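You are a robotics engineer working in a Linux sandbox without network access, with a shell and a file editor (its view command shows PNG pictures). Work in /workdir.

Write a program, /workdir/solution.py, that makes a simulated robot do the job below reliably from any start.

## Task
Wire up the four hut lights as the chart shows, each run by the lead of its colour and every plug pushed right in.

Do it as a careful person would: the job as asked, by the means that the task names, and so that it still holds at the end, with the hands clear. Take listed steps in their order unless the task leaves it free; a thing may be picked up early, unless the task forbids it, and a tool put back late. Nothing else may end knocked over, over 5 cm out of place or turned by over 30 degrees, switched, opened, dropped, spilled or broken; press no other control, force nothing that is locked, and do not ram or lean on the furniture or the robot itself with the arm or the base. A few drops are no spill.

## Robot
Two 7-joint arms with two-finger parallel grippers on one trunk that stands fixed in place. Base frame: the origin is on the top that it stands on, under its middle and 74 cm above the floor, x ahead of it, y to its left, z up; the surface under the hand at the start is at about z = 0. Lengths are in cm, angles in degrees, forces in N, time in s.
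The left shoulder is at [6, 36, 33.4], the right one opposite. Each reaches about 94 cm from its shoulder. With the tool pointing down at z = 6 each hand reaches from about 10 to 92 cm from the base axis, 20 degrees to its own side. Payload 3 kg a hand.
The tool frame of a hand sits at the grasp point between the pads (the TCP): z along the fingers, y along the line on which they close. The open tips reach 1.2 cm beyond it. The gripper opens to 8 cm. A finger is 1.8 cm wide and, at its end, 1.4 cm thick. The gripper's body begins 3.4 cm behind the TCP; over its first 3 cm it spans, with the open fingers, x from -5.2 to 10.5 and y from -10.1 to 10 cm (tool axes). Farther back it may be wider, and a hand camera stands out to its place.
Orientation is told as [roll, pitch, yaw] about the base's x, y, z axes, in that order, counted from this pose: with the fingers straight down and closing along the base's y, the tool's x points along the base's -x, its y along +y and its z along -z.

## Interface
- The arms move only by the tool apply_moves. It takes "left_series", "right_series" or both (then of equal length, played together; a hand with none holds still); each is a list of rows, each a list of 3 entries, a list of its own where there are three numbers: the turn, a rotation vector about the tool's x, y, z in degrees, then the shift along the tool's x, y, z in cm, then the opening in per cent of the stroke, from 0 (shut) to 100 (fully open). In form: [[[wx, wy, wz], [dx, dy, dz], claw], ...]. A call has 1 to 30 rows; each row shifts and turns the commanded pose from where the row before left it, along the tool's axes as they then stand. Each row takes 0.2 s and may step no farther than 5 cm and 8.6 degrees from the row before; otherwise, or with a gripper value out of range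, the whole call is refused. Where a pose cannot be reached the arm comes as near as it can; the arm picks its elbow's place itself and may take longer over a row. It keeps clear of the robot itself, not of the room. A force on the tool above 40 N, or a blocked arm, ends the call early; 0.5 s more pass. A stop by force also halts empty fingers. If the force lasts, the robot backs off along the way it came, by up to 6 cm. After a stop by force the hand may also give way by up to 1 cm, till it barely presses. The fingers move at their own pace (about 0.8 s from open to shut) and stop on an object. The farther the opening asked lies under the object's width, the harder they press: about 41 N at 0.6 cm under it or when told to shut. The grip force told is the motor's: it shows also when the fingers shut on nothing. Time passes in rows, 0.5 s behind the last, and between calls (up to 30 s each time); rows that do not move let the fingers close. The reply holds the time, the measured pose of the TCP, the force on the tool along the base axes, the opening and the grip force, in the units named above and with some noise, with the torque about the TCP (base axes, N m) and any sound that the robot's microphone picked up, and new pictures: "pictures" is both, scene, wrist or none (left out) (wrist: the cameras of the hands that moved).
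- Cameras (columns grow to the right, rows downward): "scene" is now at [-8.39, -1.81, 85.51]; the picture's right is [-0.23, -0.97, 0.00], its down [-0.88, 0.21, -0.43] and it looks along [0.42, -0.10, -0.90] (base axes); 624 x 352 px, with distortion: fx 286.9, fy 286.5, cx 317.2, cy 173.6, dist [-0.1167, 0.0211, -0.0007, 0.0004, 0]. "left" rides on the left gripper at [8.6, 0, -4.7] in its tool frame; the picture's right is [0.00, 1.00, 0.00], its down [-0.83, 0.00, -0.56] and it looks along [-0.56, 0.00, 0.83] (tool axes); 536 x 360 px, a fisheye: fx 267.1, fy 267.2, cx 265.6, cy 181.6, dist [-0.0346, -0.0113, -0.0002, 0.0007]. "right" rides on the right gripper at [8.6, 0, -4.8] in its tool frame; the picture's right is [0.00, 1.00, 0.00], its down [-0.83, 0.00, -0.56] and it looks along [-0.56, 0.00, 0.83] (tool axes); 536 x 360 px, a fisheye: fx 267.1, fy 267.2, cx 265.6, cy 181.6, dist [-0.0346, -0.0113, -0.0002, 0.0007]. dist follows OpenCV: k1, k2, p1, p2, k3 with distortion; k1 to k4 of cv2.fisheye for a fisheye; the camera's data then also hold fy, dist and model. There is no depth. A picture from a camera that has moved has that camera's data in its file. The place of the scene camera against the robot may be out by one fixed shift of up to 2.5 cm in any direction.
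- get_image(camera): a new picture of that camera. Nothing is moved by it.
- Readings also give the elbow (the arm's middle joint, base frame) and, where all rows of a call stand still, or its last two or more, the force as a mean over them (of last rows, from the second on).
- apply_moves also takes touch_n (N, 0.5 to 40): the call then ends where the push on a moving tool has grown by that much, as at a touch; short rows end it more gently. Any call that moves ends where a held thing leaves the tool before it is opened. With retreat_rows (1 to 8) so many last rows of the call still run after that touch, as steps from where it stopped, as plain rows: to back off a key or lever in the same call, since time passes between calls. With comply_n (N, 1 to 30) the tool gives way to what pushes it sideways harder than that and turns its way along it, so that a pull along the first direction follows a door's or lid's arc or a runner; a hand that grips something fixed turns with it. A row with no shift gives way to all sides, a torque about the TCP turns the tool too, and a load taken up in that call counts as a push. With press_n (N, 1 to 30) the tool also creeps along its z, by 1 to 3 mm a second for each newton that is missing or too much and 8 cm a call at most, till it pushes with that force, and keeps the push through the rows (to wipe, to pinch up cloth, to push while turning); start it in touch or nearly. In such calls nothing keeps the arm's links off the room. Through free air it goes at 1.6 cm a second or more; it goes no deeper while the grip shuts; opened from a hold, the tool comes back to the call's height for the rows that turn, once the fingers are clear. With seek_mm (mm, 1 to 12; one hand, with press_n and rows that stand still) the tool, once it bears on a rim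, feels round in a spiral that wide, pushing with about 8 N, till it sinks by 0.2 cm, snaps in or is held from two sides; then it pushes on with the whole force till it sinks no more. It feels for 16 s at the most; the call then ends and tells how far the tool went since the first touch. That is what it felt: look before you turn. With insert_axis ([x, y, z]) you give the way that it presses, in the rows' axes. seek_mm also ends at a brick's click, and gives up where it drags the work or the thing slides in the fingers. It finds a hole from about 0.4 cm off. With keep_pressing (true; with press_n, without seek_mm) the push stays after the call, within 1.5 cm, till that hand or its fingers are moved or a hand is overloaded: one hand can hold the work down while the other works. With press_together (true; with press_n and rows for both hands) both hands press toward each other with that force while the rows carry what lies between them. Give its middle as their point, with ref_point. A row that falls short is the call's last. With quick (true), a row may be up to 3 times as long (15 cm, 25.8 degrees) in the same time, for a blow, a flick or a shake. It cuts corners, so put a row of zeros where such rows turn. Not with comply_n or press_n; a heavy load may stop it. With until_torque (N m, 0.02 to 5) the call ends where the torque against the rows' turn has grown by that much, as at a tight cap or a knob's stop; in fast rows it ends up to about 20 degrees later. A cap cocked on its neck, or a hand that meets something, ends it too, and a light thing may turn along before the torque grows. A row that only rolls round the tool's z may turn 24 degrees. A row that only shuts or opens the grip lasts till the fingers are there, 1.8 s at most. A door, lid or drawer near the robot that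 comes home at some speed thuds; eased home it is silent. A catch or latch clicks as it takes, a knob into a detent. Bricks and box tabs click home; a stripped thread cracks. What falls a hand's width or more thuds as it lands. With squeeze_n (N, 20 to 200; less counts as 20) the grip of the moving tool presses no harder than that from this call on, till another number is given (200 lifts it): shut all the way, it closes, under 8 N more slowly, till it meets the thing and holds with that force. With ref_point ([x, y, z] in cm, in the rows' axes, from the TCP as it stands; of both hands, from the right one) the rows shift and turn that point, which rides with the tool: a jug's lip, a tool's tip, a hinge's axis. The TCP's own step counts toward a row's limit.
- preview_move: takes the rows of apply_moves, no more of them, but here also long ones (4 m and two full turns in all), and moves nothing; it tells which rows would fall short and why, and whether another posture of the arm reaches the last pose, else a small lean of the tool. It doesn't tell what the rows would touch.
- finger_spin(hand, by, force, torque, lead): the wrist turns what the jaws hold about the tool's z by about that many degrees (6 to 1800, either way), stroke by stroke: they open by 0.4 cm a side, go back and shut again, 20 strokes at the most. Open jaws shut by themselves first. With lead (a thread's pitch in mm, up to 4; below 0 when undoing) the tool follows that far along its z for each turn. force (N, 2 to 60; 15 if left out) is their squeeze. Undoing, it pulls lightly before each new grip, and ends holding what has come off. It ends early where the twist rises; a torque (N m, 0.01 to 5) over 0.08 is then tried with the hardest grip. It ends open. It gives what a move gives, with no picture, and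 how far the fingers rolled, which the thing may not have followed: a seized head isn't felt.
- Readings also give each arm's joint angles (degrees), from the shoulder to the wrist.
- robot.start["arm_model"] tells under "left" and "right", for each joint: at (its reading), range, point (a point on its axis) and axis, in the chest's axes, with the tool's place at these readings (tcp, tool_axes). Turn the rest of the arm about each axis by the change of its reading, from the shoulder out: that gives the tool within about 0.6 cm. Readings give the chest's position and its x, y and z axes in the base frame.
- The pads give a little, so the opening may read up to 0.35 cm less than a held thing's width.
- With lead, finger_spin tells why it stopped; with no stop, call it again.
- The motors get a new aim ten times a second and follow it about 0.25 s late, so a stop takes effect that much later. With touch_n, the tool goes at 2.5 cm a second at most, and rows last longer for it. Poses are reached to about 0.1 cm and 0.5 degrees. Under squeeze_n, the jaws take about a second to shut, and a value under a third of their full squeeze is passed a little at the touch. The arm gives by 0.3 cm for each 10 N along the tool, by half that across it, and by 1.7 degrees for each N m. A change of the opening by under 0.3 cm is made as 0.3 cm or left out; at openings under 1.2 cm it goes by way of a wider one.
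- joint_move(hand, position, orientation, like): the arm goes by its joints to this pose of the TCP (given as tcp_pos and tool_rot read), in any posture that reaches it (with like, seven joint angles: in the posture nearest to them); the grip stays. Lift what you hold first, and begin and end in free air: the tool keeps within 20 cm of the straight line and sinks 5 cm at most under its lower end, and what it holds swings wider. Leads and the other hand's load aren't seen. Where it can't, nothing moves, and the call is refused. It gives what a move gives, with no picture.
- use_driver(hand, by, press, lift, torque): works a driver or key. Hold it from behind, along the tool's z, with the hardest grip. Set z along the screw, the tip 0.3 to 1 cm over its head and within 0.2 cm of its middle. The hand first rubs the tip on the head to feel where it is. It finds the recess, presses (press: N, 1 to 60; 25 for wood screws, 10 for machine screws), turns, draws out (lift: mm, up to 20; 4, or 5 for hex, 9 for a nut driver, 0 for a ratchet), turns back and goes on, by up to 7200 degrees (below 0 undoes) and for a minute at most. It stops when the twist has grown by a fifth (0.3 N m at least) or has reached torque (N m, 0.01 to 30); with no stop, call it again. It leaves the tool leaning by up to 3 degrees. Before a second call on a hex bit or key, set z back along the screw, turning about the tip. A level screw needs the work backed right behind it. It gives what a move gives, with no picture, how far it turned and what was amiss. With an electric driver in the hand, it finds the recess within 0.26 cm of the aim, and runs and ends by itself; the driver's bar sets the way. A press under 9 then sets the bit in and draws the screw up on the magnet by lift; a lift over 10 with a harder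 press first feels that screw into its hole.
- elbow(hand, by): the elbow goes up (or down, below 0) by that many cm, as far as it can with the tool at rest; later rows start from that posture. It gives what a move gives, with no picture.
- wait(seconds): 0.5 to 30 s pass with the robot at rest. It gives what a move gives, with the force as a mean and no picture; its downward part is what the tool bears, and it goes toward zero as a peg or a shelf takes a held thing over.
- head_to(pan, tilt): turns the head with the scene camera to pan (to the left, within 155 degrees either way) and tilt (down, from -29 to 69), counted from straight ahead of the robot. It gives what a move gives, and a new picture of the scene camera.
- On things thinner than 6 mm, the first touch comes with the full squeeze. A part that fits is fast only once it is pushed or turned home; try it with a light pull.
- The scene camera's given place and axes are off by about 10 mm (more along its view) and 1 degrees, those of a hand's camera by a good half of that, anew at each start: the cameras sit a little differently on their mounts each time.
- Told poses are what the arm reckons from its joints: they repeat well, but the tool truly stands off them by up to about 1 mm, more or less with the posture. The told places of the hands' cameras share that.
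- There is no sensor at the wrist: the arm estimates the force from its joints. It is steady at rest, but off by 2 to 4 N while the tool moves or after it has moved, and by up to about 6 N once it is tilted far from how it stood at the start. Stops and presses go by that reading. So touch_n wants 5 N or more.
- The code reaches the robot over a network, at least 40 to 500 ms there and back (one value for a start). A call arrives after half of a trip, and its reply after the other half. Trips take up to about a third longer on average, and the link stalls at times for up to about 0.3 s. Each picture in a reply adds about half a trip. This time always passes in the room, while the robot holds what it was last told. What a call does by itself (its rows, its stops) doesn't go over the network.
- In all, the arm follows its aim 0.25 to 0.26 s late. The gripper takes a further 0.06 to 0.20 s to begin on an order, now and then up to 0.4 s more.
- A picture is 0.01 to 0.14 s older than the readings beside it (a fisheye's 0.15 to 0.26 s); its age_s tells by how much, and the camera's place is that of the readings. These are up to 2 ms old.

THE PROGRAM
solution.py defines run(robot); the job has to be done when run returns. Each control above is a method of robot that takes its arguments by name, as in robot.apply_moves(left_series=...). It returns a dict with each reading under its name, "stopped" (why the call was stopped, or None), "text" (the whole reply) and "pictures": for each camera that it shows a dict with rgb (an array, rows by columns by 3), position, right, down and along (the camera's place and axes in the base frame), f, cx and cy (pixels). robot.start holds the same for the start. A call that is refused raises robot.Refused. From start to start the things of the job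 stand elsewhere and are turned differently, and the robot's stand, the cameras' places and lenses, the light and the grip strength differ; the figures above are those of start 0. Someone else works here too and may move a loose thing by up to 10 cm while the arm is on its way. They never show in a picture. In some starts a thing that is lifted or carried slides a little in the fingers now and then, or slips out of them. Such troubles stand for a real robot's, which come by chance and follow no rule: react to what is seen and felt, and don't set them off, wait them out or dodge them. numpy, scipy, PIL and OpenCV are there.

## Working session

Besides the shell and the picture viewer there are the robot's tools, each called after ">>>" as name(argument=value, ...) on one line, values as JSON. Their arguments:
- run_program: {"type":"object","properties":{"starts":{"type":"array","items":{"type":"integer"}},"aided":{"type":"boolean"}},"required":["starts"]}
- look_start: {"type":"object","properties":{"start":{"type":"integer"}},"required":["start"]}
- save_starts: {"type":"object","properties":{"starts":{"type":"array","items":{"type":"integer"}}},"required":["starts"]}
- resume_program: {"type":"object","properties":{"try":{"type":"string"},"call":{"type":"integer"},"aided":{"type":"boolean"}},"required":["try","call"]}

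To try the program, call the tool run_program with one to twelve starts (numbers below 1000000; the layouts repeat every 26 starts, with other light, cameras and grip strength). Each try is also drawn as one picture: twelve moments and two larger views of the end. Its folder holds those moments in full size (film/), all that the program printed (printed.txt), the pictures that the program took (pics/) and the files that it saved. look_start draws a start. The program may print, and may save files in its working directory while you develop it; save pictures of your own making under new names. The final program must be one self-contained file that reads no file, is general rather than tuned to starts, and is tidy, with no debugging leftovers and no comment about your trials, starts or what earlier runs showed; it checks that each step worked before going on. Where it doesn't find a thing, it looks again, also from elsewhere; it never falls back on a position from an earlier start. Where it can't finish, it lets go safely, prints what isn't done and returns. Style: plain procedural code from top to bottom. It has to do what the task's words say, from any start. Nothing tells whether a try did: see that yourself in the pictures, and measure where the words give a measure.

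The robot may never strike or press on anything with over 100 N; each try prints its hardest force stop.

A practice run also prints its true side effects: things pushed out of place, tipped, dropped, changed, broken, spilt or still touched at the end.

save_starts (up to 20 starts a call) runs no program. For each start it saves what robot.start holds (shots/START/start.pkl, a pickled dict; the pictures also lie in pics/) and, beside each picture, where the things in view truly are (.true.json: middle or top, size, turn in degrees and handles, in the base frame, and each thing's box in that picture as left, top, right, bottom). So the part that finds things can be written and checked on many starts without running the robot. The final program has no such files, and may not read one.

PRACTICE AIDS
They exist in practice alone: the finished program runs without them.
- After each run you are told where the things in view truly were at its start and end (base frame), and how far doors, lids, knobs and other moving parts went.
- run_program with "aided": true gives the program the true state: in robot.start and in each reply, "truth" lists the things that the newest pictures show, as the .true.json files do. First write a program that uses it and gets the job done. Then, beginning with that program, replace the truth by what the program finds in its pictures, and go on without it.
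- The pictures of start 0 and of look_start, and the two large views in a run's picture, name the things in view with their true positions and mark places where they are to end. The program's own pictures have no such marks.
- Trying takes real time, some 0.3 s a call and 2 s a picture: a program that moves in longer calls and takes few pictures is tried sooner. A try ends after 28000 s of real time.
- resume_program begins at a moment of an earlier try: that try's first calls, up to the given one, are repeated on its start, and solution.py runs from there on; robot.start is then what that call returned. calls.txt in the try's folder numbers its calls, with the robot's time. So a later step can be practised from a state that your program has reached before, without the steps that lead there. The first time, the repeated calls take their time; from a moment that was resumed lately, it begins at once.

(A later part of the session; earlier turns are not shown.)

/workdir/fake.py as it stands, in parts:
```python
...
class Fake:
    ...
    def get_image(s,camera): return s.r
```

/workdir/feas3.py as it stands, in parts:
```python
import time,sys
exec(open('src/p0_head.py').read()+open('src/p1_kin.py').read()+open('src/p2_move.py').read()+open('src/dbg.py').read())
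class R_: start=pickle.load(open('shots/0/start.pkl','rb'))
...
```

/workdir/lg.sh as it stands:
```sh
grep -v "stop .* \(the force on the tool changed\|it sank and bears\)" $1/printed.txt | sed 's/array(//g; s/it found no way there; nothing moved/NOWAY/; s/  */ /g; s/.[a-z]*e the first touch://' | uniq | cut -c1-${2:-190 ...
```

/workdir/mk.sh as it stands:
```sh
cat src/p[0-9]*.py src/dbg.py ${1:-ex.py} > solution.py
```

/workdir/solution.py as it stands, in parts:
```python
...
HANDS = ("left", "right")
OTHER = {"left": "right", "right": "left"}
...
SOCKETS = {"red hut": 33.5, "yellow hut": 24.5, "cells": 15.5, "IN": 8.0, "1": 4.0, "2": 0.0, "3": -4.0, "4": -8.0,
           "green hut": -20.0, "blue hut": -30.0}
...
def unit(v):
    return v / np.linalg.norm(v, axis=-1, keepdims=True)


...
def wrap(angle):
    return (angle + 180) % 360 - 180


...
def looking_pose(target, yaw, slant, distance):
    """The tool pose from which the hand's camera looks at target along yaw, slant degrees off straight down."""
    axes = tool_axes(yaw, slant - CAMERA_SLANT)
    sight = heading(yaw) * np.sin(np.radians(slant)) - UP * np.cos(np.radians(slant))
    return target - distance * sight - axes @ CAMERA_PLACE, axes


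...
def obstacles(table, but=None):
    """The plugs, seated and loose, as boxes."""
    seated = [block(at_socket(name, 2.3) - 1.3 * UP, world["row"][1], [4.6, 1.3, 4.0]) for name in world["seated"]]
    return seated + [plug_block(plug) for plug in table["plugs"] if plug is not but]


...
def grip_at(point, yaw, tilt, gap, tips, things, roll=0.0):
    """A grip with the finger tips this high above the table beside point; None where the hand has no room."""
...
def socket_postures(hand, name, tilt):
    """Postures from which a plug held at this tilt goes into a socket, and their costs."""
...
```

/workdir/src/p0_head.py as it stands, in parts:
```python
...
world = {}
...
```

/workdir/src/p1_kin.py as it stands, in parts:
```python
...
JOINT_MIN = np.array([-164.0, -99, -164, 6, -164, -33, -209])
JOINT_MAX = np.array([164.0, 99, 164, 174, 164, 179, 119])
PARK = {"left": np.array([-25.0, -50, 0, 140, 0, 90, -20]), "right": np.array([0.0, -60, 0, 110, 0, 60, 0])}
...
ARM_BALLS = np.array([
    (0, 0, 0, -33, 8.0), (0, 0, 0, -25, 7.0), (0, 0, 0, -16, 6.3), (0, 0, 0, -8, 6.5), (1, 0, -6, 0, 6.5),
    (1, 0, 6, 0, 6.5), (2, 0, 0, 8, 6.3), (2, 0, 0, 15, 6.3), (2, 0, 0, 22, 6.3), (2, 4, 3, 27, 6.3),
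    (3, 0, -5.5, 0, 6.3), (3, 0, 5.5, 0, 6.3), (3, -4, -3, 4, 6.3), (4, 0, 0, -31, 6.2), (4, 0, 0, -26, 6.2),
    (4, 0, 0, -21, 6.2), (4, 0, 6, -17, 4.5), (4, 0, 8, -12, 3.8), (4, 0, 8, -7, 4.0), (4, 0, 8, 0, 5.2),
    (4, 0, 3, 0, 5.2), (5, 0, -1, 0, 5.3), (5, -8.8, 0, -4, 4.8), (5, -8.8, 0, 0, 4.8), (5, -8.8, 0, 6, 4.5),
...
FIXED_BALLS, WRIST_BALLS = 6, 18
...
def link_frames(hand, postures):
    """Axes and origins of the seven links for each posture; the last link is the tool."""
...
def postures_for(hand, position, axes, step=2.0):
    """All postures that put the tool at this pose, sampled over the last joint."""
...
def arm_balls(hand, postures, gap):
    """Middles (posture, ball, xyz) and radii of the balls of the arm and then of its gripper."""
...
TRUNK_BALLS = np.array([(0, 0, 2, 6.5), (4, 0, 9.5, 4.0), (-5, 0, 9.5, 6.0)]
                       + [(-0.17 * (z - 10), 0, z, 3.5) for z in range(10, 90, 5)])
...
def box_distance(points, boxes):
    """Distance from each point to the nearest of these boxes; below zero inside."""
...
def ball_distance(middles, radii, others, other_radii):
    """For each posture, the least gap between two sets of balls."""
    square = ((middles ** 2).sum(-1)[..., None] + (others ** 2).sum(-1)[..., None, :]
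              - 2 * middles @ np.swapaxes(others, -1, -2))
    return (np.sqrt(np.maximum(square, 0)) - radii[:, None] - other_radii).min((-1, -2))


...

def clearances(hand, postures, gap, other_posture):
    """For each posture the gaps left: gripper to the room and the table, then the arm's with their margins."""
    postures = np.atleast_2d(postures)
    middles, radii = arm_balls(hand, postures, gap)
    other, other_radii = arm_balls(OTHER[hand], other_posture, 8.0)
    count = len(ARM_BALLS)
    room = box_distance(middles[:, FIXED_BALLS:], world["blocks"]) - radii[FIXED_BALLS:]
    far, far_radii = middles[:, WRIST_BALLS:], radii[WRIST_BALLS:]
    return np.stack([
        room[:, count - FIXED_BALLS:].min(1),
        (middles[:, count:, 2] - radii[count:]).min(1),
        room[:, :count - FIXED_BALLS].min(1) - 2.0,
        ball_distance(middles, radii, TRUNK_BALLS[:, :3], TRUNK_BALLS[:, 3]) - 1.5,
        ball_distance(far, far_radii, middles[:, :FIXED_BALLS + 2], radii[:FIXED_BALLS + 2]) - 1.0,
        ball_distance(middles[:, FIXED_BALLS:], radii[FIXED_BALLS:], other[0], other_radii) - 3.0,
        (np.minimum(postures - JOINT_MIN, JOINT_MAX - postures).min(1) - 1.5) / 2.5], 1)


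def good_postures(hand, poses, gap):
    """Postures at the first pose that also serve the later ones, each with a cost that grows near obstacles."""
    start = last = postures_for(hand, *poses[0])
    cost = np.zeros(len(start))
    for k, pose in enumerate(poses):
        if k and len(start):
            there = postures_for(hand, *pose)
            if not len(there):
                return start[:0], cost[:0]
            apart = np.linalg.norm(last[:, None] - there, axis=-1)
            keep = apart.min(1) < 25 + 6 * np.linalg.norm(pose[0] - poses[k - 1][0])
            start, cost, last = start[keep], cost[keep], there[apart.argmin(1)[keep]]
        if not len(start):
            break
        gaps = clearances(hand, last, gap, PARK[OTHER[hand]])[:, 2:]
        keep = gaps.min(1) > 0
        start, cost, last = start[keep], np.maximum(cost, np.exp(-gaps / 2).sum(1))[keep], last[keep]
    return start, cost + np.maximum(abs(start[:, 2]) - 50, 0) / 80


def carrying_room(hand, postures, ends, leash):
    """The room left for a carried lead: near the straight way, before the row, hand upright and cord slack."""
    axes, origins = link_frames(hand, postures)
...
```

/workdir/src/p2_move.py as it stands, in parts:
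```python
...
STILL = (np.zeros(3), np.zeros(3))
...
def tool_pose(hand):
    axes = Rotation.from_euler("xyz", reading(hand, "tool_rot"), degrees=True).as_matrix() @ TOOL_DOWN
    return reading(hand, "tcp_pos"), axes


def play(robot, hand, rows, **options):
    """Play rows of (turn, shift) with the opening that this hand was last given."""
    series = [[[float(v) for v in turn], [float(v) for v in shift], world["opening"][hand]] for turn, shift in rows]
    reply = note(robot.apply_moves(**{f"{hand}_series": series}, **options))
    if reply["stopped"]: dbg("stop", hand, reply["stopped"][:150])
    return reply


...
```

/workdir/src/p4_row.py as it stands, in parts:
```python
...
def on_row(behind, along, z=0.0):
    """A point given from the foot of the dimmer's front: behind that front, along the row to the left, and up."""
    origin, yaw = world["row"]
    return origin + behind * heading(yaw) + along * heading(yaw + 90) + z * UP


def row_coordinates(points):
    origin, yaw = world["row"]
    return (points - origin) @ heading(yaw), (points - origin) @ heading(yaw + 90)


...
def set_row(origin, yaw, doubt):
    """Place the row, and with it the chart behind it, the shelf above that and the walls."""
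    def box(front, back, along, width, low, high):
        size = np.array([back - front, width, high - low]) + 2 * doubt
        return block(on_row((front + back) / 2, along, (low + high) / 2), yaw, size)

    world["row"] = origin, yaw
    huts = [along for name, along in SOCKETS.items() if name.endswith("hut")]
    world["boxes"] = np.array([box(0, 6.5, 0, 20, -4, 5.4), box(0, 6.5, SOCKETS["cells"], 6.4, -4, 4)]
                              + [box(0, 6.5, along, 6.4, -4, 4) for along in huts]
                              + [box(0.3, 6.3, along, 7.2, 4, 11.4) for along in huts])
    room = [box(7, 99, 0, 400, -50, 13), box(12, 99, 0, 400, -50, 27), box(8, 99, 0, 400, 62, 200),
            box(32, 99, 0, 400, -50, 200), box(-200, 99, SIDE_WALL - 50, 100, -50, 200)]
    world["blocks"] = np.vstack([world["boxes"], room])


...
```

View /workdir/v/a.png

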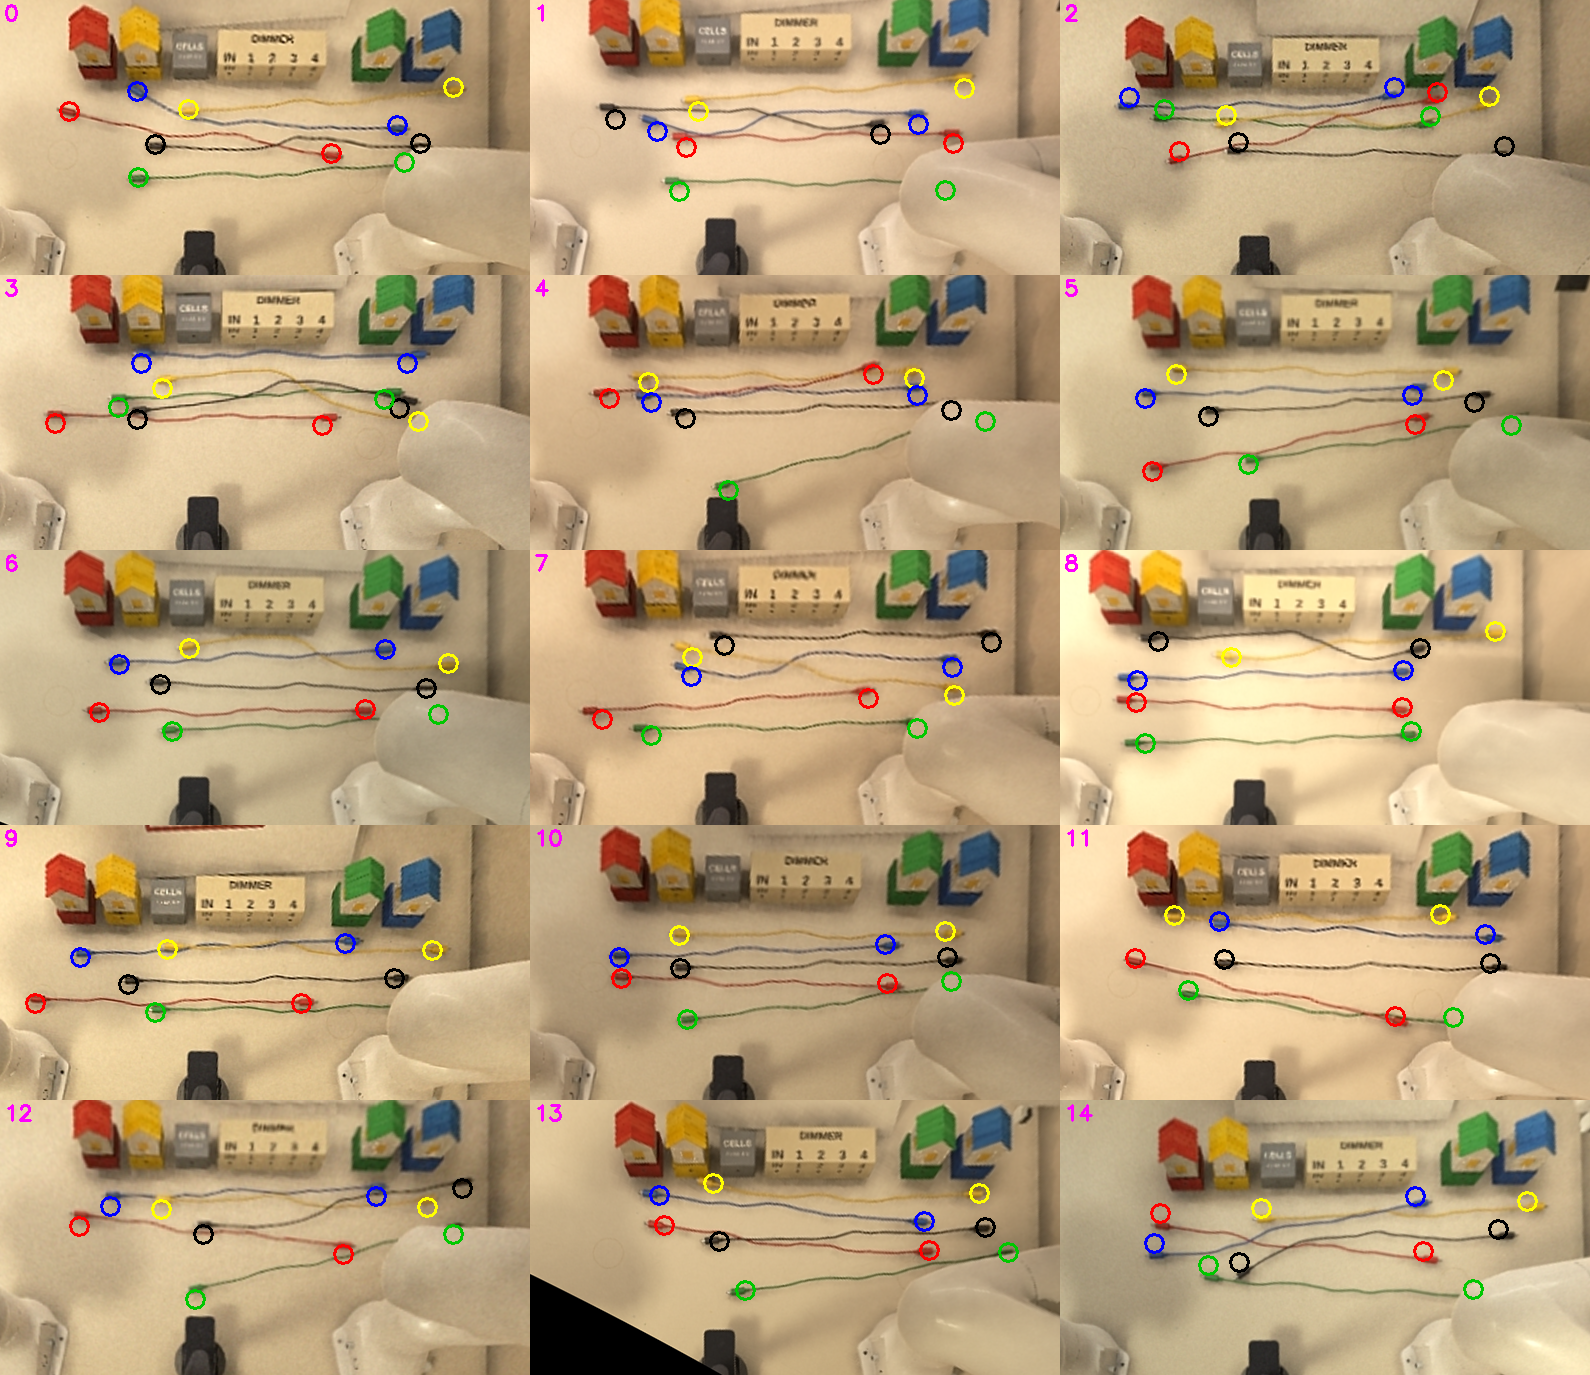

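```bash
cd /workdir && grep -h "refused\|no route" runs/013_start*/printed.txt runs/012_start*/printed.txt | sed 's/it found no way there; nothing moved/NOWAY/; s/  */ /g' | cut -c1-170 | uniq | head -60; cat runs/013_start0/calls.txt | awk '{print $2,$3}' | sed 's/(.*//' | awk '{print $NF}' | sort | uniq -c | sort -rn | head; head -5 runs/013_start0/calls.txt | cut -c1-250
```

```text
137 refused right [ 66. 19. 6. 138. -20. 36. -23.] [[ 9.5 5.2 11.6 2.6 23. 7. 13.7]] NOWAY
697 no route left [62.7 45.6 0.7 75.3 37.2 66.3 69.3] 1 [[ 11. 14. -16. 157. -119. -15. 41.]] [ 0. -59.9 0. 109.9 -0.1 60.2 0.2]
1164 refused left [ 63. 25. -7. 116. -7. 54. -33.] [[ 2.3 11.3 1.8 13.6 31.6 21.2 22.8]] NOWAY
1190 no route right [ 0.1 -59.9 0. 109.9 -0.1 60.2 0.2] 1 [[-46. 17. 32. 155. 154. -22. 23.]] [-25.2 -50. 0.1 140. 0.2 90. -20.2]
1391 refused right [ 49. 7. -35. 166. -154. -9. 113.] [[ 9.1 5.3 10.6 18.4 1.6 38.9 1.8]] NOWAY
84 no route right [ 18.1 30.1 39.5 109. 10.4 67.1 51. ] 1 [[ 12. 9. -18. 161. 118. -3. -87.]] [-25.1 -49.8 0.2 139.9 0. 90.1 -20.1]
247 refused right [ 0. -60. 0. 110. 0. 60. 0.] [[12.7 80.5 9.3 20.1 32.2 38.7 15. ]] NOWAY
639 refused left [ 65. 38. 2. 108. -24. 26. 47.] [[ 5.4 4.9 9.3 9.8 34.6 7.8 22.9]] NOWAY
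865 no route right [ 0. -59.9 -0.1 110. 0.1 60. 0. ] 1 [[-50. 15. 40. 161. 151. -19. 31.]] [-25.3 -50. 0. 140. 0.2 89.9 -20.5]
947 refused right [ 140. 36. -76. 164. -138. -7. -133.] [[14.8 4.8 17.8 2.7 2.9 20.3 3.3]] NOWAY
1012 refused right [ 0. -60. 0. 110. 0. 60. 0.] [[12.7 80.5 9.3 20.1 32.2 38.7 15. ]] NOWAY
DBG refused left [51. 37. 11. 85. 23. 78. 52.] [[ 9.8 19.9 6.9 15.3 35.4 3.4 24.3]] NOWAY
DBG refused left [ 75. 38. -21. 83. 41. 85. 43.] [[ 9.8 19.9 10.1 8.8 34.6 2. 23.6]] NOWAY
    922 s
1 1.4 s apply_moves
2 2.2 s apply_moves
3 4.0 s apply_moves
4 5.5 s apply_moves
5 6.3 s apply_moves
```

```bash
cd /workdir && for s in 0 6; do sh lg.sh runs/013_start$s 200 | grep -E "seek" ; done; grep -h "stop .*sank\|stop .*felt\|stop .*seek\|stop .*drag" runs/013_start*/printed.txt | cut -d' ' -f4- | sed 's/[0-9.]\+/N/g' | sort | uniq -c
```

```text
101 seek 1 [-0.18 0.03 0.15] 1.18 [ [0.8, 0.02, 0.07]', 'heard: snap']
236 seek yellow hut [-0.6 0.12 0.09] 1.22 [ [0.39, 0.06, -0.06]']
243 seek yellow hut [-0.22 0.02 0.1 ] 1.22 [ [0.69, -0.03, 0.09]', 'heard: snap']
326 seek 2 [ 0. -0.03 0.05] 1.22 [ [0.77, -0.07, 0.05]', 'heard: snap']
449 seek blue hut [-0.86 -0.06 0.54] 1.23 [ [0.48, -0.07, 0.59]']
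457 seek blue hut [-0.68 0.05 0.36] 1.23 [ [0.54, 0.09, 0.31]']
528 seek blue hut [-0.85 -0.06 0.29] 1.22 [ [0.17, -0.06, 0.23]']
538 seek blue hut [-0.81 0.16 0.14] 1.2 [' [0.08, 0.1, 0.1]']
643 seek blue hut [-0.1 0.09 0.25] 1.25 [ [0.96, 0.18, 0.27]', 'heard: snap']
681 seek 3 [-0.1 0.02 0.14] 1.22 [ [0.89, 0.01, 0.12]', 'heard: snap']
977 seek red hut [-0.4 -0.03 0.2 ] 1.23 [ [0.94, -0.02, 0.11]', 'heard: snap']
1031 seek cells [-0.89 0.14 -0.03] 1.23 [ [0.24, 0.15, -0.02]']
1037 seek cells [-0.37 0.04 0.14] 1.23 [ [0.72, 0.03, 0.16]', 'heard: snap']
1115 seek IN [-0.4 0.05 0.3 ] 1.25 [ [0.56, 0.13, 0.41]']
1121 seek IN [-0.05 0.04 0.23] 1.25 [ [0.9, 0.09, 0.23]', 'heard: snap']
1162 seek 4 [-0.17 0.01 0.1 ] 1.22 [ [0.95, 0.01, 0.06]', 'heard: snap']
1280 seek green hut [-0.02 0.07 0.01] 1.18 [ [0.76, 0.04, 0.05]', 'heard: snap']
1439 seek 1 [-0.29 0.05 0.12] 1.22 [ [0.76, 0.01, 0.09]', 'heard: snap']
1519 seek cells [-0.09 0.02 0.08] 1.22 [ [0.73, 0.02, 0.07]', 'heard: snap']
1568 seek yellow hut [-0.79 0.1 0.01] 1.22 [ [0.37, 0.08, -0.06]']
1581 seek yellow hut [-0.25 -0.04 0.16] 1.22 [ [0.81, -0.05, 0.19]', 'heard: snap']
171 seek 1 [-0.08 -0.02 -0.05] 1.25 [ [0.76, 0.02, 0.01]', 'heard: snap']
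305 seek yellow hut [-0.24 -0.21 0.36] 1.21 [ [0.42, -0.23, 0.35]']
312 seek yellow hut [ 0.26 -0.05 0.16] 1.21 [ [0.9, -0.09, 0.22]', 'heard: snap']
440 seek yellow hut [-0.45 0.1 0. ] 1.25 [ [0.47, 0.05, 0.09]']
446 seek yellow hut [-0.08 0.04 0.01] 1.25 [ [0.8, 0.01, 0.12]', 'heard: snap']
552 seek 2 [ 0.01 -0.02 -0.06] 1.25 [ [0.74, -0.07, -0.02]', 'heard: snap']
599 seek cells [-0.17 0.02 0.08] 1.25 [ [0.77, -0.01, 0.07]', 'heard: snap']
652 seek IN [-0.04 0.03 0.02] 1.21 [ [0.75, 0.01, 0.04]', 'heard: snap']
701 seek red hut [-0.01 -0.05 -0.16] 1.21 [ [0.68, -0.09, -0.12]', 'heard: snap']
750 seek 3 [0.06 0.03 0.07] 1.21 [ [0.96, 0.03, 0.08]', 'heard: snap']
835 seek 4 [-0.12 0.07 0.03] 1.21 [ [0.75, 0.03, 0.07]', 'heard: snap']
1098 seek green hut [-0.08 0.01 0.04] 1.21 [ [0.82, -0.06, 0.07]', 'heard: snap']
     22 stopped in row N (left hand): it sank and bears again, or is held from two sides; the commanded pose is now the measured one
     10 stopped in row N (right hand): it sank and bears again, or is held from two sides; the commanded pose is now the measured one
```

```bash
cd /workdir && awk '$2>425 && $2<462' runs/013_start0/calls.txt; ls runs/013_start0 | head -80 | tr '\n' ' '; ls runs/013_start0/film | head -20; grep -n "^4[2-5][0-9] " runs/013_start0/printed.txt | cut -c1-160
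```

```text
256 425.6 s apply_moves
257 429.5 s joint_move
258 431.1 s joint_move
259 433.0 s joint_move
260 434.3 s joint_move
261 435.8 s joint_move
262 437.5 s apply_moves
263 448.9 s apply_moves
264 449.8 s apply_moves
265 450.7 s apply_moves
266 456.6 s apply_moves
267 457.5 s apply_moves
268 458.5 s apply_moves
269 460.8 s joint_move
calls.txt d000_hover.pkl d001_hover.pkl d002_hover.pkl d003_hover.pkl d004_hover.pkl d005_hover.pkl d006_hover.pkl d007_hover.pkl d008_hover.pkl d009_hover.pkl d010_hover.pkl d011_hover.pkl d012_hover.pkl d013_hover.pkl d014_hover.pkl d015_hover.pkl d016_hover.pkl d017_hover.pkl d018_hover.pkl d019_hover.pkl d020_hover.pkl d021_hover.pkl d022_hover.pkl d023_hover.pkl d024_hover.pkl d025_hover.pkl d026_hover.pkl d027_hover.pkl d028_hover.pkl d029_hover.pkl d030_hover.pkl d031_hover.pkl d032_hover.pkl film film.png pics printed.txt solution.py turn00.pkl turn00.png turn01.pkl turn01.png turn02.pkl turn02.png turn03.pkl turn03.png turn04.pkl turn04.png turn05.pkl turn05.png turn06.pkl turn06.png turn07.pkl turn07.png turn08.pkl turn08.png turn09.pkl turn09.png turn10.pkl turn10.png turn11.pkl turn11.png turn12.pkl turn12.png turn13.pkl turn13.png turn14.pkl turn14.png turn15.pkl turn15.png turn16.pkl turn16.png turn17.pkl turn17.png turn18.pkl turn18.png turn19.pkl turn19.png turn20.pkl 00_0s.png
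01_49s.png
02_101s.png
03_144s.png
04_229s.png
05_365s.png
06_568s.png
07_741s.png
08_913s.png
09_1068s.png
10_1315s.png
11_1609s.png
42:423 shut 1.22 short 0.13 [28.68 -7.    1.9 ] [-0.9  3.4  3. ]
43:449 stop right stopped in row 3 (right hand): it sank and bears again, or is held from two sides; the commanded pose is now the measured one
44:449 seek blue hut [-0.86 -0.06  0.54] 1.23 ['nce the first touch: [0.48, -0.07, 0.59]']
45:457 stop right stopped in row 3 (right hand): it sank and bears again, or is held from two sides; the commanded pose is now the measured one
46:457 seek blue hut [-0.68  0.05  0.36] 1.23 ['ince the first touch: [0.54, 0.09, 0.31]']
47:458 SETBACK it did not go in
```

```bash
cd /workdir && cat > ex.py <<'E'

def run(robot):
    world.update({"reading": robot.start, "opening": {"left": 30.0, "right": 0.0}})
    h='right'
    def rep(tag,r):
        print(tag,r['t'],r['right_tcp_pos'],r['right_tool_rot'],'F',r['right_contact_force'],'M',r['right_moment'],r['right_finger_gap'],[l[-60:] for l in r['text'].split('\n') if 'heard' in l or 'went' in l or 'stopped' in l])
    pos,axes=tool_pose(h)
    print(pos,robot.start['right_tool_rot'])
    cv2.imwrite('a.png',robot.get_image(camera=h)['pictures'][h]['rgb'][...,::-1])
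    axis=axes.T@np.array([1.,0,0])
    r=play(robot,h,[STILL]*3,press_n=24,seek_mm=5,insert_axis=axis.tolist());rep('seek',r)
    cv2.imwrite('b.png',robot.get_image(camera=h)['pictures'][h]['rgb'][...,::-1])
    for rad in (0.15,0.3):
        pts=[np.zeros(3)]+[rad*np.array([0,np.cos(a),np.sin(a)]) for a in np.linspace(0,4*np.pi,25)]+[np.zeros(3)]
        rows=[(np.zeros(3),axes.T@d) for d in np.diff(pts,axis=0)]
        r=play(robot,h,rows,press_n=26,insert_axis=axis.tolist());rep('wig %.2f'%rad,r)
        if 'snap' in r['text']: break
    cv2.imwrite('c.png',robot.get_image(camera=h)['pictures'][h]['rgb'][...,::-1])
E
sh mk.sh
```

```text
(no output)
```

>>> resume_program(try="013_start0", call=262)

```text
start 0: the program ran to its end; ended at 460 s after 6 calls; force stops 1, the hardest at 40 N; side effects: none; picture: runs/014_start0/film.png
truly, at the start (base frame, cm): black lead middle [26.6, -17.6, 0.3]; black plug middle [26.1, 8.9, 0.7], turned 180.0 degrees; black plug middle [26.4, -44.0, 0.7], turned -1.0 degrees; yellow lead middle [35.3, -24.1, 0.3]; yellow plug middle [33.1, 2.4, 0.7], turned 3.0 degrees; yellow plug middle [37.6, -50.7, 0.7], turned -173.0 degrees; blue lead middle [31.3, -12.9, 0.3]; blue plug middle [36.8, 12.6, 0.7], turned 157.0 degrees; blue plug middle [29.9, -39.5, 0.7], turned -21.0 degrees; red lead middle [28.5, 0.0, 0.3]; red plug middle [32.7, 26.2, 0.7], turned -26.0 degrees; red plug middle [24.4, -26.2, 0.7], turned 178.0 degrees; green lead middle [21.1, -14.3, 0.3]; green plug middle [19.6, 12.3, 0.7], turned -2.0 degrees; green plug middle [22.6, -40.8, 0.7], turned -171.0 degrees; wiring chart middle [60.2, -7.2, 13.3], turned -85.0 degrees
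truly, at the end (base frame, cm): black lead middle [27.0, -17.6, 0.3]; black plug middle [26.5, 9.0, 0.7], turned 6.0 degrees; yellow lead middle [19.2, -3.1, 1.3]; yellow plug middle [19.9, -21.9, 0.7], turned 56.0 degrees; yellow plug middle [38.1, 10.9, 2.6], turned -86.0 degrees; blue lead middle [22.2, -16.9, 0.9]; blue plug middle [28.9, -6.9, 1.0], turned 118.0 degrees; blue plug middle [38.1, -13.5, 2.7], turned 94.0 degrees; red lead middle [28.8, -0.1, 0.3]; red plug middle [32.7, 26.1, 0.7], turned -29.0 degrees; red plug middle [24.5, -26.3, 0.7], turned 177.0 degrees; green lead middle [18.8, -14.8, 0.3]; green plug middle [19.6, 11.5, 0.7], turned -11.0 degrees; green plug middle [22.6, -40.9, 0.7], turned -166.0 degrees; wiring chart middle [60.2, -7.2, 13.3], turned -85.0 degrees
[ 36.01 -43.53   3.6 ] [0.0, -30.2, -0.1]
seek 448.1 [37.54, -43.92, 3.97] [-1.2, -30.6, 0.5] F [-6.3, 1.4, 3.6] M [0.43, -0.54, -0.24] 0.0 ['e right tool went since the first touch: [0.02, -0.37, 0.39]']
wig 0.15 454.1 [37.7, -43.94, 3.88] [-1.4, -32.3, 0.8] F [-25.6, 1.3, 1.1] M [0.43, -1.98, -0.07] 0.0 []
wig 0.30 460.0 [37.73, -43.97, 3.82] [-1.4, -32.2, 0.8] F [-28.7, 2.5, -0.7] M [0.36, -1.98, 0.1] 0.0 []
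```

```bash
cd /workdir && : > ex.py && rm -rf src_013 && cp -r src src_013 && python - <<'E'
s=open('src/p1_kin.py').read()
i=s.index('def clearances(')
s=s[:i]+'''def clearances(hand, postures, gap, other_posture):
    """For each posture the gaps left: gripper to the room and the table, then the arm's with their margins."""
    postures = np.atleast_2d(postures)
    middles, radii = arm_balls(hand, postures, gap)
    other, other_radii = arm_balls(OTHER[hand], other_posture, 8.0)
    count = len(ARM_BALLS)
    room = box_distance(middles[:, FIXED_BALLS:], world["blocks"]) - radii[FIXED_BALLS:]
    far, far_radii = middles[:, WRIST_BALLS:], radii[WRIST_BALLS:]
    return np.stack([
        room[:, count - FIXED_BALLS:].min(1),
        (middles[:, count:, 2] - radii[count:]).min(1),
        room[:, :count - FIXED_BALLS].min(1) - 2.0,
        ball_distance(middles, radii, TRUNK_BALLS[:, :3], TRUNK_BALLS[:, 3]) - 2.5,
        ball_distance(far, far_radii, middles[:, :FIXED_BALLS + 2], radii[:FIXED_BALLS + 2]) - 3.0,
        ball_distance(middles[:, FIXED_BALLS:], radii[FIXED_BALLS:], other[0], other_radii) - 4.0,
        (np.minimum(postures - JOINT_MIN, JOINT_MAX - postures).min(1) - 1.5) / 2.5,
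        np.linalg.norm(postures[:, None] - world["refused"][hand], axis=-1).min(1) / 5 - 4], 1)


def good_postures(hand, poses, gap):
    """Postures at the first pose that also serve the later ones, each with a cost that grows near obstacles."""
    start = last = postures_for(hand, *poses[0])
    cost = np.zeros(len(start))
    for k, pose in enumerate(poses):
        if k and len(start):
            there = postures_for(hand, *pose)
            if not len(there):
                return start[:0], cost[:0]
            apart = np.linalg.norm(last[:, None] - there, axis=-1)
            keep = apart.min(1) < 25 + 6 * np.linalg.norm(pose[0] - poses[k - 1][0])
            start, cost, last = start[keep], cost[keep], there[apart.argmin(1)[keep]]
        if not len(start):
            break
        gaps = clearances(hand, last, gap, PARK[OTHER[hand]])[:, 2:]
        keep = gaps.min(1) > 0
        start, cost, last = start[keep], np.maximum(cost, np.exp(-gaps / 2).sum(1))[keep], last[keep]
    return start, cost + np.maximum(abs(start[:, 2]) - 50, 0) / 80 + np.maximum(15 - start[:, 5], 0) / 40


def carrying_room(hand, postures, ends, leash):
    """The room left for a carried lead: near the straight way, before the row, hand upright, cord slack and untwisted."""
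    axes, origins = link_frames(hand, np.vstack([ends, postures]))
    axes, tool, (anchor, length, held_end) = axes[:, 6], origins[:, 6], leash
    detour = np.linalg.norm(tool[:, None] - tool[:2], axis=-1).sum(1) - np.linalg.norm(tool[1] - tool[0])
    yaws = np.degrees(np.arctan2(axes[:, 1, 1], axes[:, 0, 1]))
    half_turn = wrap(yaws[1] - yaws[0]) / 2
    return np.stack([10 - detour, -4.5 - row_coordinates(tool)[0], 20 * (-axes[:, 2, 2] - 0.55),
                     length - np.linalg.norm(tool + axes @ held_end - anchor, axis=1),
                     (abs(half_turn) + 40 - abs(wrap(yaws - yaws[0] - half_turn))) / 5], 1)[2:]


def bend_path(path, shortfall):
    """Bend a path between its ends, so that it is short and lacks no room."""
    count, path, pull = len(path) - 2, path.copy(), 0.02
    chain = pull * np.kron(2 * np.eye(count) - np.eye(count, k=1) - np.eye(count, k=-1), np.eye(7))
    for _ in range(18):
        nudged = path[1:-1] + np.vstack([np.zeros(7), np.eye(7) * 0.2])[:, None]
        tries = 2 * np.maximum(shortfall(nudged.reshape(-1, 7)), 0).reshape(8, count, -1)
        if tries[0].max() < 1.0:
            break
        slope = ((tries[1:] - tries[0]) / 0.2).transpose(1, 0, 2)
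        normal = block_diag(*(slope @ slope.transpose(0, 2, 1) + 0.01 * np.eye(7))) + chain
        downhill = (slope @ tries[0][..., None])[..., 0] - pull * np.diff(path, 2, axis=0)
        step = np.linalg.solve(normal, downhill.ravel()).reshape(count, 7)
        path[1:-1] = np.clip(path[1:-1] - step / max(1, abs(step).max() / 12), JOINT_MIN + 1, JOINT_MAX - 1)
    return path


def plan_path(hand, corners, gap, other_posture, leash):
    """The postures to pass on a clear way from the first corner to the last, or None."""
    ends = corners[[0, -1]]

    def room(postures):
        gaps = clearances(hand, postures, gap, other_posture) - [2.0, 3.6 if leash else 7.0, 2.0, 1.5, 1.0, 3.0, 0, 0]
        return np.hstack([gaps, carrying_room(hand, postures, ends, leash)]) if leash else gaps

    def lack(postures, spare, rise):
        """How far the room falls short; near an end that has little, less is asked."""
        away = np.linalg.norm(postures[:, None] - ends, axis=-1)
        return np.minimum((at_ends - 0.3 + rise * away[..., None]).min(1), spare) - room(postures)

    def straight(first, last):
        between = np.linspace(first, last, int(abs(last - first).max() / 3) + 3)
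        tool = link_frames(hand, between)[1][:, 6]
        way = tool[-1] - tool[0]
        stray = tool - tool[0] - np.clip((tool - tool[0]) @ way / (way @ way + 1e-6), 0, 1)[:, None] * way
        return (np.linalg.norm(stray, axis=1).max() < 12 and tool[:, 2].min() > min(tool[0, 2], tool[-1, 2]) - 3
                and lack(between, 0.0, 0.02).max() < 0)

    at_ends = room(ends)
    along = np.r_[0, np.cumsum(abs(np.diff(corners, axis=0)).max(1) + 1e-6)]
    span = np.linalg.norm(np.diff(link_frames(hand, ends)[1][:, 6], axis=0))
    shares = np.linspace(0, along[-1], int(max(along[-1] / 12, span / 4)) + 3)
    path = np.stack([np.interp(shares, along, corners[:, j]) for j in range(7)], 1)
    path = bend_path(path, lambda postures: lack(postures, 1.5, 0.1))
    route, i = [], 0
    while i < len(path) - 1:
        j = i
        while j < len(path) - 1 and straight(path[i], path[j + 1]):
            j += 1
        if j == i:
            return None
        route.append(path[j])
        i = j
    return route


def plan_travel(hand, start, goals, costs, gap, other_posture, leash=None, effort=8):
    """A route to one of the goal postures, the cheapest and nearest first; None if there is none."""
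    picks = []
    for i in np.argsort(costs + np.linalg.norm(goals - start, axis=1) / 250):
        if len(picks) < 4 and all(abs(goals[i] - goal).max() > 25 for goal in picks):
            picks.append(goals[i])
    chance = np.random.default_rng(0)
    for attempt in range(effort):
        for goal in picks:
            corners = np.linspace(start, goal, 4)
            if attempt % 2 and not leash:
                corners[1:3] = [raised(hand, start), raised(hand, goal)]
            corners[1:3] += attempt // (1 if leash else 2) / 5 * chance.normal(0, 1, 7) * [30, 15, 30, 15, 50, 40, 50]
            route = plan_path(hand, np.clip(corners, JOINT_MIN, JOINT_MAX), gap, other_posture, leash)
            if route:
                return route
    return None


def raised(hand, posture):
    """A posture near this one that has the hand high above the table."""
    for _ in range(12):
        tries = np.clip(posture + np.vstack([np.zeros(7), 4 * np.eye(7)]), JOINT_MIN, JOINT_MAX)
        heights = link_frames(hand, tries)[1][:, 6, 2]
        if heights[0] < 28:
            posture = posture + 5 * unit(heights[1:] - heights[0])
    return posture
'''
open('src/p1_kin.py','w').write(s)
s=open('src/p4_row.py').read()
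s=s.replace("box(8, 99, 0, 400, 62, 200)","box(6, 99, 0, 400, 60, 200)")
open('src/p4_row.py','w').write(s)
E
sh mk.sh
cat > pt.py <<'E'
import sys
exec(open('/workdir/solution.py').read())
world.update({"refused":{h:np.full((1,7),999.) for h in HANDS},"socket postures":{},"seated":set(),"failures":[],"reading":{"t":0}})
set_row(np.array([39.5,-13.55,0]),0,0)
rng=np.random.default_rng(1)
def rnd_look(h):
    while 1:
        pose=looking_pose(on_row(-10,rng.choice([27,1,-25])),rng.choice([0,24,-24]),6,27)
        p,c=good_postures(h,[pose],2.4)
        if len(p): return p[c.argmin()]
def rnd_pick(h):
    while 1:
        side=rng.choice([1,-1])
        pt=np.array([rng.uniform(15,35),rng.uniform(-5,35) if side>0 else rng.uniform(-55,-15),.7])
        g=grip_at(pt,side*90+rng.choice([0,20,-20,40,-40])+180*(rng.random()<.25),rng.choice([12,30]),3.3,.3,[])
        if g:
            p,c=good_postures(h,g['poses'],3.3)
            if len(p) and c.min()<1.5: return p[c.argmin()],c.min(),g
N=int(sys.argv[1]);res={}
for k in range(N):
    h=HANDS[k%2];O=PARK[OTHER[h]]
    L=rnd_look(h);P,c,g=rnd_pick(h)
    name=rng.choice(list(SOCKETS));S=socket_postures(h,name,g['tilt'])
    jobs=[('look>pick',L,P[None],np.zeros(1),None),('park>pick',PARK[h],P[None],np.zeros(1),None),('pick>look',P,L[None],np.zeros(1),None),('look>park',L,PARK[h][None],np.zeros(1),None)]
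    if len(S[0]): jobs+=[('carry',P,S[0],S[1],(np.zeros(3),1000.,np.zeros(3))),('sock>look',S[0][S[1].argmin()],L[None],np.zeros(1),None)]
    for tag,a,G,C,le in jobs:
        t=time.process_time();r=plan_travel(h,a,G,C,3.3 if not le else 1.4,O,le,effort=2 if le else 6);t=time.process_time()-t
        res.setdefault(tag,[]).append((r is not None,t,len(r or [])))
        if not r: print(tag,h,a.round(),G[C.argmin()].round(),'c %.1f'%c,g['point'][:2].round(),g['yaw'],name if le else '')
for k,v in res.items():
    v=np.array(v,float);print(k,len(v),'ok %.2f t mean %.2f max %.1f segs %.1f'%(v[:,0].mean(),v[:,1].mean(),v[:,1].max(),v[v[:,0]>0,2].mean()))
E
time OMP_NUM_THREADS=1 python pt.py 50
```

```text
carry right [ 105.   13.  -41.  157.  149.   20. -151.] [  82.   16.  -43.  152. -126.   11. -193.] c 0.2 [26. -4.] 70 2
sock>look right [   1.    4.  -14.  165.  139.   23. -149.] [ -6.  -8.  41. 148.  23.  65.  19.] c 0.2 [21. 14.] 130 
carry right [   8.   28.   49.  138.  -50.   42. -191.] [ 36.  15.   4. 150. -60.  10.  99.] c 0.3 [29.  1.] 290 IN
carry left [ 100.   10.  -31.  156.   19.   28. -179.] [ 75.  30. -14. 125. -10.  20.  73.] c 0.6 [19.  5.] 130 2
carry left [  63.    4.    1.  164.    7.   24. -173.] [ 74.  27. -15. 132. -13.  16.  73.] c 0.6 [19.  9.] 130 1
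carry left [ -55.   83.   80.  166.  -94.   92. -159.] [ 75.  30. -14. 125. -10.  20.  73.] c 0.8 [21. 17.] 90 2
carry left [   5.   16.   45.  152.  -46.   31. -199.] [ 33.  18.  11. 146. -57.  14.  99.] c 0.2 [29.  7.] 70 cells
carry right [  37.   19.   35.  147.   82.   15. -141.] [  32.    7.   -7.  160. -141.   19. -195.] c 1.0 [17.  8.] 130 4
sock>look right [   1.    4.  -14.  165.  139.   23. -149.] [ 29.  17.  27. 123.  26.  51.  61.] c 0.6 [19. 12.] 70 
park>pick left [-25. -50.   0. 140.   0.  90. -20.] [   7.   26.   47.  141.  -31.   57. -169.] c 0.5 [26. 10.] 110 
carry left [   7.   26.   47.  141.  -31.   57. -169.] [ 66.  71.  13.  53. -55.  43. 109.] c 0.5 [26. 10.] 110 blue hut
park>pick right [  0. -60.   0. 110.   0.  60.   0.] [  47.   74.   47.   52.  -42.   80. -147.] c 0.6 [30. 33.] 230 
carry right [ -14.   40.   54.  141. -136.   15.   91.] [  32.    7.   -7.  160. -141.   19. -195.] c 0.2 [31.  4.] 70 4
carry right [  78.   21.  -32.  151. -156.  -25.  -27.] [ 42.  20.   7. 141. -48.  15.  95.] c 1.3 [ 18. -21.] -130 cells
look>pick left [ 24.  16.  31. 124.  25.  50.  61.] [-101.   42.   72.  167.  -80.   29.  -41.] c 0.9 [34. 32.] 270 
park>pick left [-25. -50.   0. 140.   0.  90. -20.] [-101.   42.   72.  167.  -80.   29.  -41.] c 0.9 [34. 32.] 270 
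pick>look left [-101.   42.   72.  167.  -80.   29.  -41.] [ 24.  16.  31. 124.  25.  50.  61.] c 0.9 [34. 32.] 270 
park>pick left [-25. -50.   0. 140.   0.  90. -20.] [   1.   13.   46.  156.  -28.   47. -177.] c 0.3 [24. 19.] 110 
look>pick 50 ok 0.98 t mean 0.28 max 2.7 segs 2.2
park>pick 50 ok 0.92 t mean 0.68 max 5.3 segs 3.8
pick>look 50 ok 0.98 t mean 0.27 max 2.7 segs 2.2
look>park 50 ok 1.00 t mean 0.42 max 1.2 segs 3.6
carry 43 ok 0.77 t mean 1.58 max 6.5 segs 2.3
sock>look 43 ok 0.95 t mean 0.32 max 2.7 segs 2.3
real	3m2.112s
user	2m57.475s
sys	0m1.130s
```

```bash
cd /workdir && cat > pt2.py <<'E'
exec(open('/workdir/solution.py').read().replace("        if j == i:\n            return None","        if j == i:\n            B=np.linspace(path[i],path[i+1],7);L=lack(B,0,.02);print('  fail',i,len(path),L.max(0).round(1),link_frames(hand,path[i])[1][0,6].round(),path[i].round());return None"))
world.update({"refused":{h:np.full((1,7),999.) for h in HANDS},"socket postures":{},"seated":set(),"failures":[],"reading":{"t":0}})
set_row(np.array([39.5,-13.55,0]),0,0)
for h,a,b in [('left',PARK['left'],[7,26,47,141,-31,57,-169]),('right',[1,4,-14,165,139,23,-149],[-6,-8,41,148,23,65,19]),('right',PARK['right'],[47,74,47,52,-42,80,-147]),('right',PARK['right'],[-46,17,32,155,154,-22,23])]:
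    a=np.array(a,float);b=np.array(b,float)
    print(h,clearances(h,np.array([a,b]),3.3,PARK[OTHER[h]]).round(1))
    print(plan_travel(h,a,b[None],np.zeros(1),3.3,PARK[OTHER[h]],None,effort=6))
E
OMP_NUM_THREADS=1 python pt2.py
```

```text
left [[  9.9  46.4   7.1  10.7  17.3  37.7  13.  515.5]
 [  2.5   4.5   4.2   7.1  20.   20.5  12.6 520.8]]
  fail 13 17 [   0.    -3.9   -5.   -11.6  -18.5  -21.2  -12.  -519.2] [34. 13. 14.] [   4.    7.   42.  142.  -23.   64. -142.]
  fail 15 17 [   1.3   -0.3   -2.2   -5.6  -19.   -17.5  -12.6 -520.8] [32.  5. 10.] [   6.   19.   47.  138.  -30.   58. -163.]
  fail 15 17 [   1.3   -0.3   -2.2   -5.6  -19.   -17.5  -12.6 -520.5] [32.  9. 11.] [   6.   16.   45.  140.  -28.   61. -160.]
[array([-11.63, -54.17,  14.78, 151.48,  -8.66,  81.28, -49.3 ]), array([  1.42, -52.98,  28.98, 147.83, -13.36,  74.41, -71.17]), array([   8.51,   17.84,   48.24,  136.8 ,  -30.01,   56.29, -167.51]), array([   7.,   26.,   47.,  141.,  -31.,   57., -169.])]
right [[  2.3   4.5   2.9  19.1   4.   44.2   3.  514.4]
 [ 10.5  17.    6.8  17.8  16.   30.2   9.8 504. ]]
  fail 2 17 [   2.2   -2.4   -2.7  -17.6   -2.7  -36.6   -1.4 -513.1] [ 35. -41.   9.] [  -1.   -5.   -8.  169.  125.   21. -126.]
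  fail 0 19 [   3.7   -0.3   -0.9  -17.6   -3.   -38.9   -3.  -514.4] [ 35. -43.   6.] [   1.    4.  -14.  165.  139.   23. -149.]
  fail 2 17 [   3.1   -2.    -3.2  -17.6   -2.9  -37.6   -1.4 -513.2] [ 35. -40.   9.] [  -0.   -4.   -8.  169.  125.   23. -130.]
  fail 0 19 [   3.9   -0.3   -0.9  -17.6   -3.   -38.7   -3.  -514.4] [ 35. -43.   6.] [   1.    4.  -14.  165.  139.   23. -149.]
  fail 5 17 [   1.8   -2.9   -1.6  -17.8   -6.1  -35.9   -1.  -512.8] [ 35. -42.  10.] [  -5.   -8.   -1.  170.  102.   16. -100.]
  fail 1 22 [   2.3   -2.2   -1.5  -17.6   -1.6  -38.4   -2.2 -513.9] [ 35. -43.   9.] [   1.   -2.  -13.  167.  140.   19. -139.]
None
right [[ 12.7  80.5   9.2  19.1  30.2  37.7  15.  517. ]
 [  3.7   5.4   6.1  13.4  36.4   1.3   9.4 517.8]]
  fail 20 29 [  -4.6  -20.8    0.1  -16.6  -32.1   -2.1  -24.6 -516.1] [42. 21. 31.] [  33.   31.   37.   83.  -32.   78. -104.]
  fail 20 29 [  -6.9  -23.5    0.9  -16.3  -32.2   -1.6  -26.  -515.8] [40. 21. 36.] [  33.   27.   39.   83.  -30.   83. -104.]
  fail 12 29 [   0.4  -43.1   -0.9  -11.3  -30.1  -14.1  -28.9 -513.5] [36.  4. 56.] [ 30. -13.  28. 100. -14.  88. -61.]
  fail 23 29 [   1.6   -9.5   -1.5  -17.2  -33.1   -1.9  -18.5 -517.2] [44. 22. 26.] [  33.   41.   39.   76.  -35.   82. -129.]
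  fail 22 29 [  -1.2  -23.9    0.4  -15.4  -32.6   -2.3  -22.6 -519.6] [57. 20. 33.] [  42.   38.   23.   72.  -58.   78. -113.]
  fail 20 29 [  -8.1  -26.6    0.6  -15.8  -32.    -1.6  -29.3 -514.5] [37. 22. 40.] [ 32.  17.  35.  91. -14.  69. -87.]
None
right [[ 12.7  80.5   9.2  19.1  30.2  37.7  15.  517. ]
 [  4.2   5.4   1.1  19.5   5.8  49.1   3.4 502.5]]
  fail 17 23 [   0.2   -8.6   -0.7  -17.7   -8.7  -33.    -5.3 -504.4] [ 43. -48.  21.] [-31. -15.  26. 159. 119.   2.  16.]
  fail 11 23 [   0.4  -50.5   -0.5   -7.   -21.1  -24.1  -11.5 -511.7] [ 40. -51.  73.] [-25. -56.   6. 140.  90.  12.  12.]
  fail 9 23 [   1.   -44.9   -2.3   -7.4  -16.7  -24.4   -7.9 -511.9] [ 40. -42.  67.] [-22. -64.   3. 148.  63.  36.   7.]
[array([-19.25, -57.81,  10.51, 143.54,  92.24,   0.27,   6.02]), array([-22.1 , -55.3 ,  11.36, 147.25, 100.8 ,  -4.41,   7.1 ]), array([-23.56, -50.04,  13.99, 150.87, 109.13,  -7.44,   8.1 ]), array([-27.77, -27.97,  27.14, 155.03, 135.17, -14.96,  13.1 ]), array([-36.92,  -0.82,  32.23, 155.15, 148.09, -19.63,  18.98]), array([-46.,  17.,  32., 155., 154., -22.,  23.])]
```

```bash
cd /workdir && python - <<'E'
s=open('src/p1_kin.py').read()
i=s.index('def raised(')
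s=s[:i]
i=s.index('def plan_travel(')
s=s[:i]+'''def raised(hand, posture):
    """A posture near this one with the hand turned as it is, but well above the table and before the row."""
    axes, origins = link_frames(hand, posture)
    behind, along = row_coordinates(origins[0, 6])
    aim = on_row(min(behind, -9), along, np.clip(origins[0, 6, 2], 22, 40))

    def misses(other):
        turned, moved = link_frames(hand, other)
        return np.r_[moved[0, 6] - aim, 6 * (turned - axes)[0, 6].ravel(), 0.04 * (other - posture)]

    low, high = JOINT_MIN + 6, JOINT_MAX - 6
    return least_squares(misses, np.clip(posture, low, high), bounds=(low - 1, high + 1), max_nfev=8).x


'''+s[i:].rstrip()+'\n'
open('src/p1_kin.py','w').write(s)
E
sh mk.sh; OMP_NUM_THREADS=1 python pt2.py | cut -c1-220
```

```text
left [[  9.9  46.4   7.1  10.7  17.3  37.7  13.  515.5]
 [  2.5   4.5   4.2   7.1  20.   20.5  12.6 520.8]]
  fail 13 17 [   0.    -3.9   -5.   -11.6  -18.5  -21.2  -12.  -519.2] [34. 13. 14.] [   4.    7.   42.  142.  -23.   64. -142.]
  fail 18 20 [   0.1   -0.3   -2.2   -5.6  -19.   -16.4  -12.6 -520.8] [28.  7. 11.] [   9.   15.   47.  140.  -23.   63. -173.]
  fail 15 17 [   1.3   -0.3   -2.2   -5.6  -19.   -17.5  -12.6 -520.5] [32.  9. 11.] [   6.   16.   45.  140.  -28.   61. -160.]
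[array([ -2.95, -47.37,  17.63, 154.56,  -1.25,  74.13, -79.62]), array([   1.37,  -36.77,   23.77,  153.65,   -1.89,   73.99, -101.17]), array([  10.81,   16.04,   47.04,  141.2 ,  -23.08,   61.15, -176.47]), array([   
right [[  2.3   4.5   2.9  19.1   4.   44.2   3.  514.4]
 [ 10.5  17.    6.8  17.8  16.   30.2   9.8 504. ]]
  fail 2 17 [   2.2   -2.4   -2.7  -17.6   -2.7  -36.6   -1.4 -513.1] [ 35. -41.   9.] [  -1.   -5.   -8.  169.  125.   21. -126.]
  fail 1 22 [   0.3   -3.9   -1.5  -17.5   -1.4  -38.4   -2.3 -515.4] [ 35. -44.  10.] [   3.   -6.  -15.  167.  139.   15. -148.]
  fail 2 17 [   3.1   -2.    -3.2  -17.6   -2.9  -37.6   -1.4 -513.2] [ 35. -40.   9.] [  -0.   -4.   -8.  169.  125.   23. -130.]
[array([   5.5 ,   -5.7 ,  -14.46,  166.02,  140.27,   11.3 , -152.75]), array([  18.77,  -36.97,   -8.98,  167.5 ,  126.78,   -8.21, -136.79]), array([  5.31, -19.72,  32.49, 153.14,  43.52,  53.37, -14.68]), array([ -6
right [[ 12.7  80.5   9.2  19.1  30.2  37.7  15.  517. ]
 [  3.7   5.4   6.1  13.4  36.4   1.3   9.4 517.8]]
  fail 20 29 [  -4.6  -20.8    0.1  -16.6  -32.1   -2.1  -24.6 -516.1] [42. 21. 31.] [  33.   31.   37.   83.  -32.   78. -104.]
[array([ 14.13, -51.84,  15.67, 141.4 ,  -6.81,  74.92, -31.93]), array([ 23.63, -27.59,  26.35, 125.05, -13.76,  79.3 , -58.7 ]), array([  31.99,   28.61,   37.56,   87.27,  -29.81,   82.63, -110.44]), array([  35.06,  
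right [[ 12.7  80.5   9.2  19.1  30.2  37.7  15.  517. ]
 [  4.2   5.4   1.1  19.5   5.8  49.1   3.4 502.5]]
  fail 17 23 [   0.2   -8.6   -0.7  -17.7   -8.7  -33.    -5.3 -504.4] [ 43. -48.  21.] [-31. -15.  26. 159. 119.   2.  16.]
[array([ -4.02, -64.55,   2.98, 168.75,  55.57,  34.44,   8.75]), array([-12.43, -29.89,  10.12, 167.42, 142.89, -17.71,  22.32]), array([-46.,  17.,  32., 155., 154., -22.,  23.])]
```

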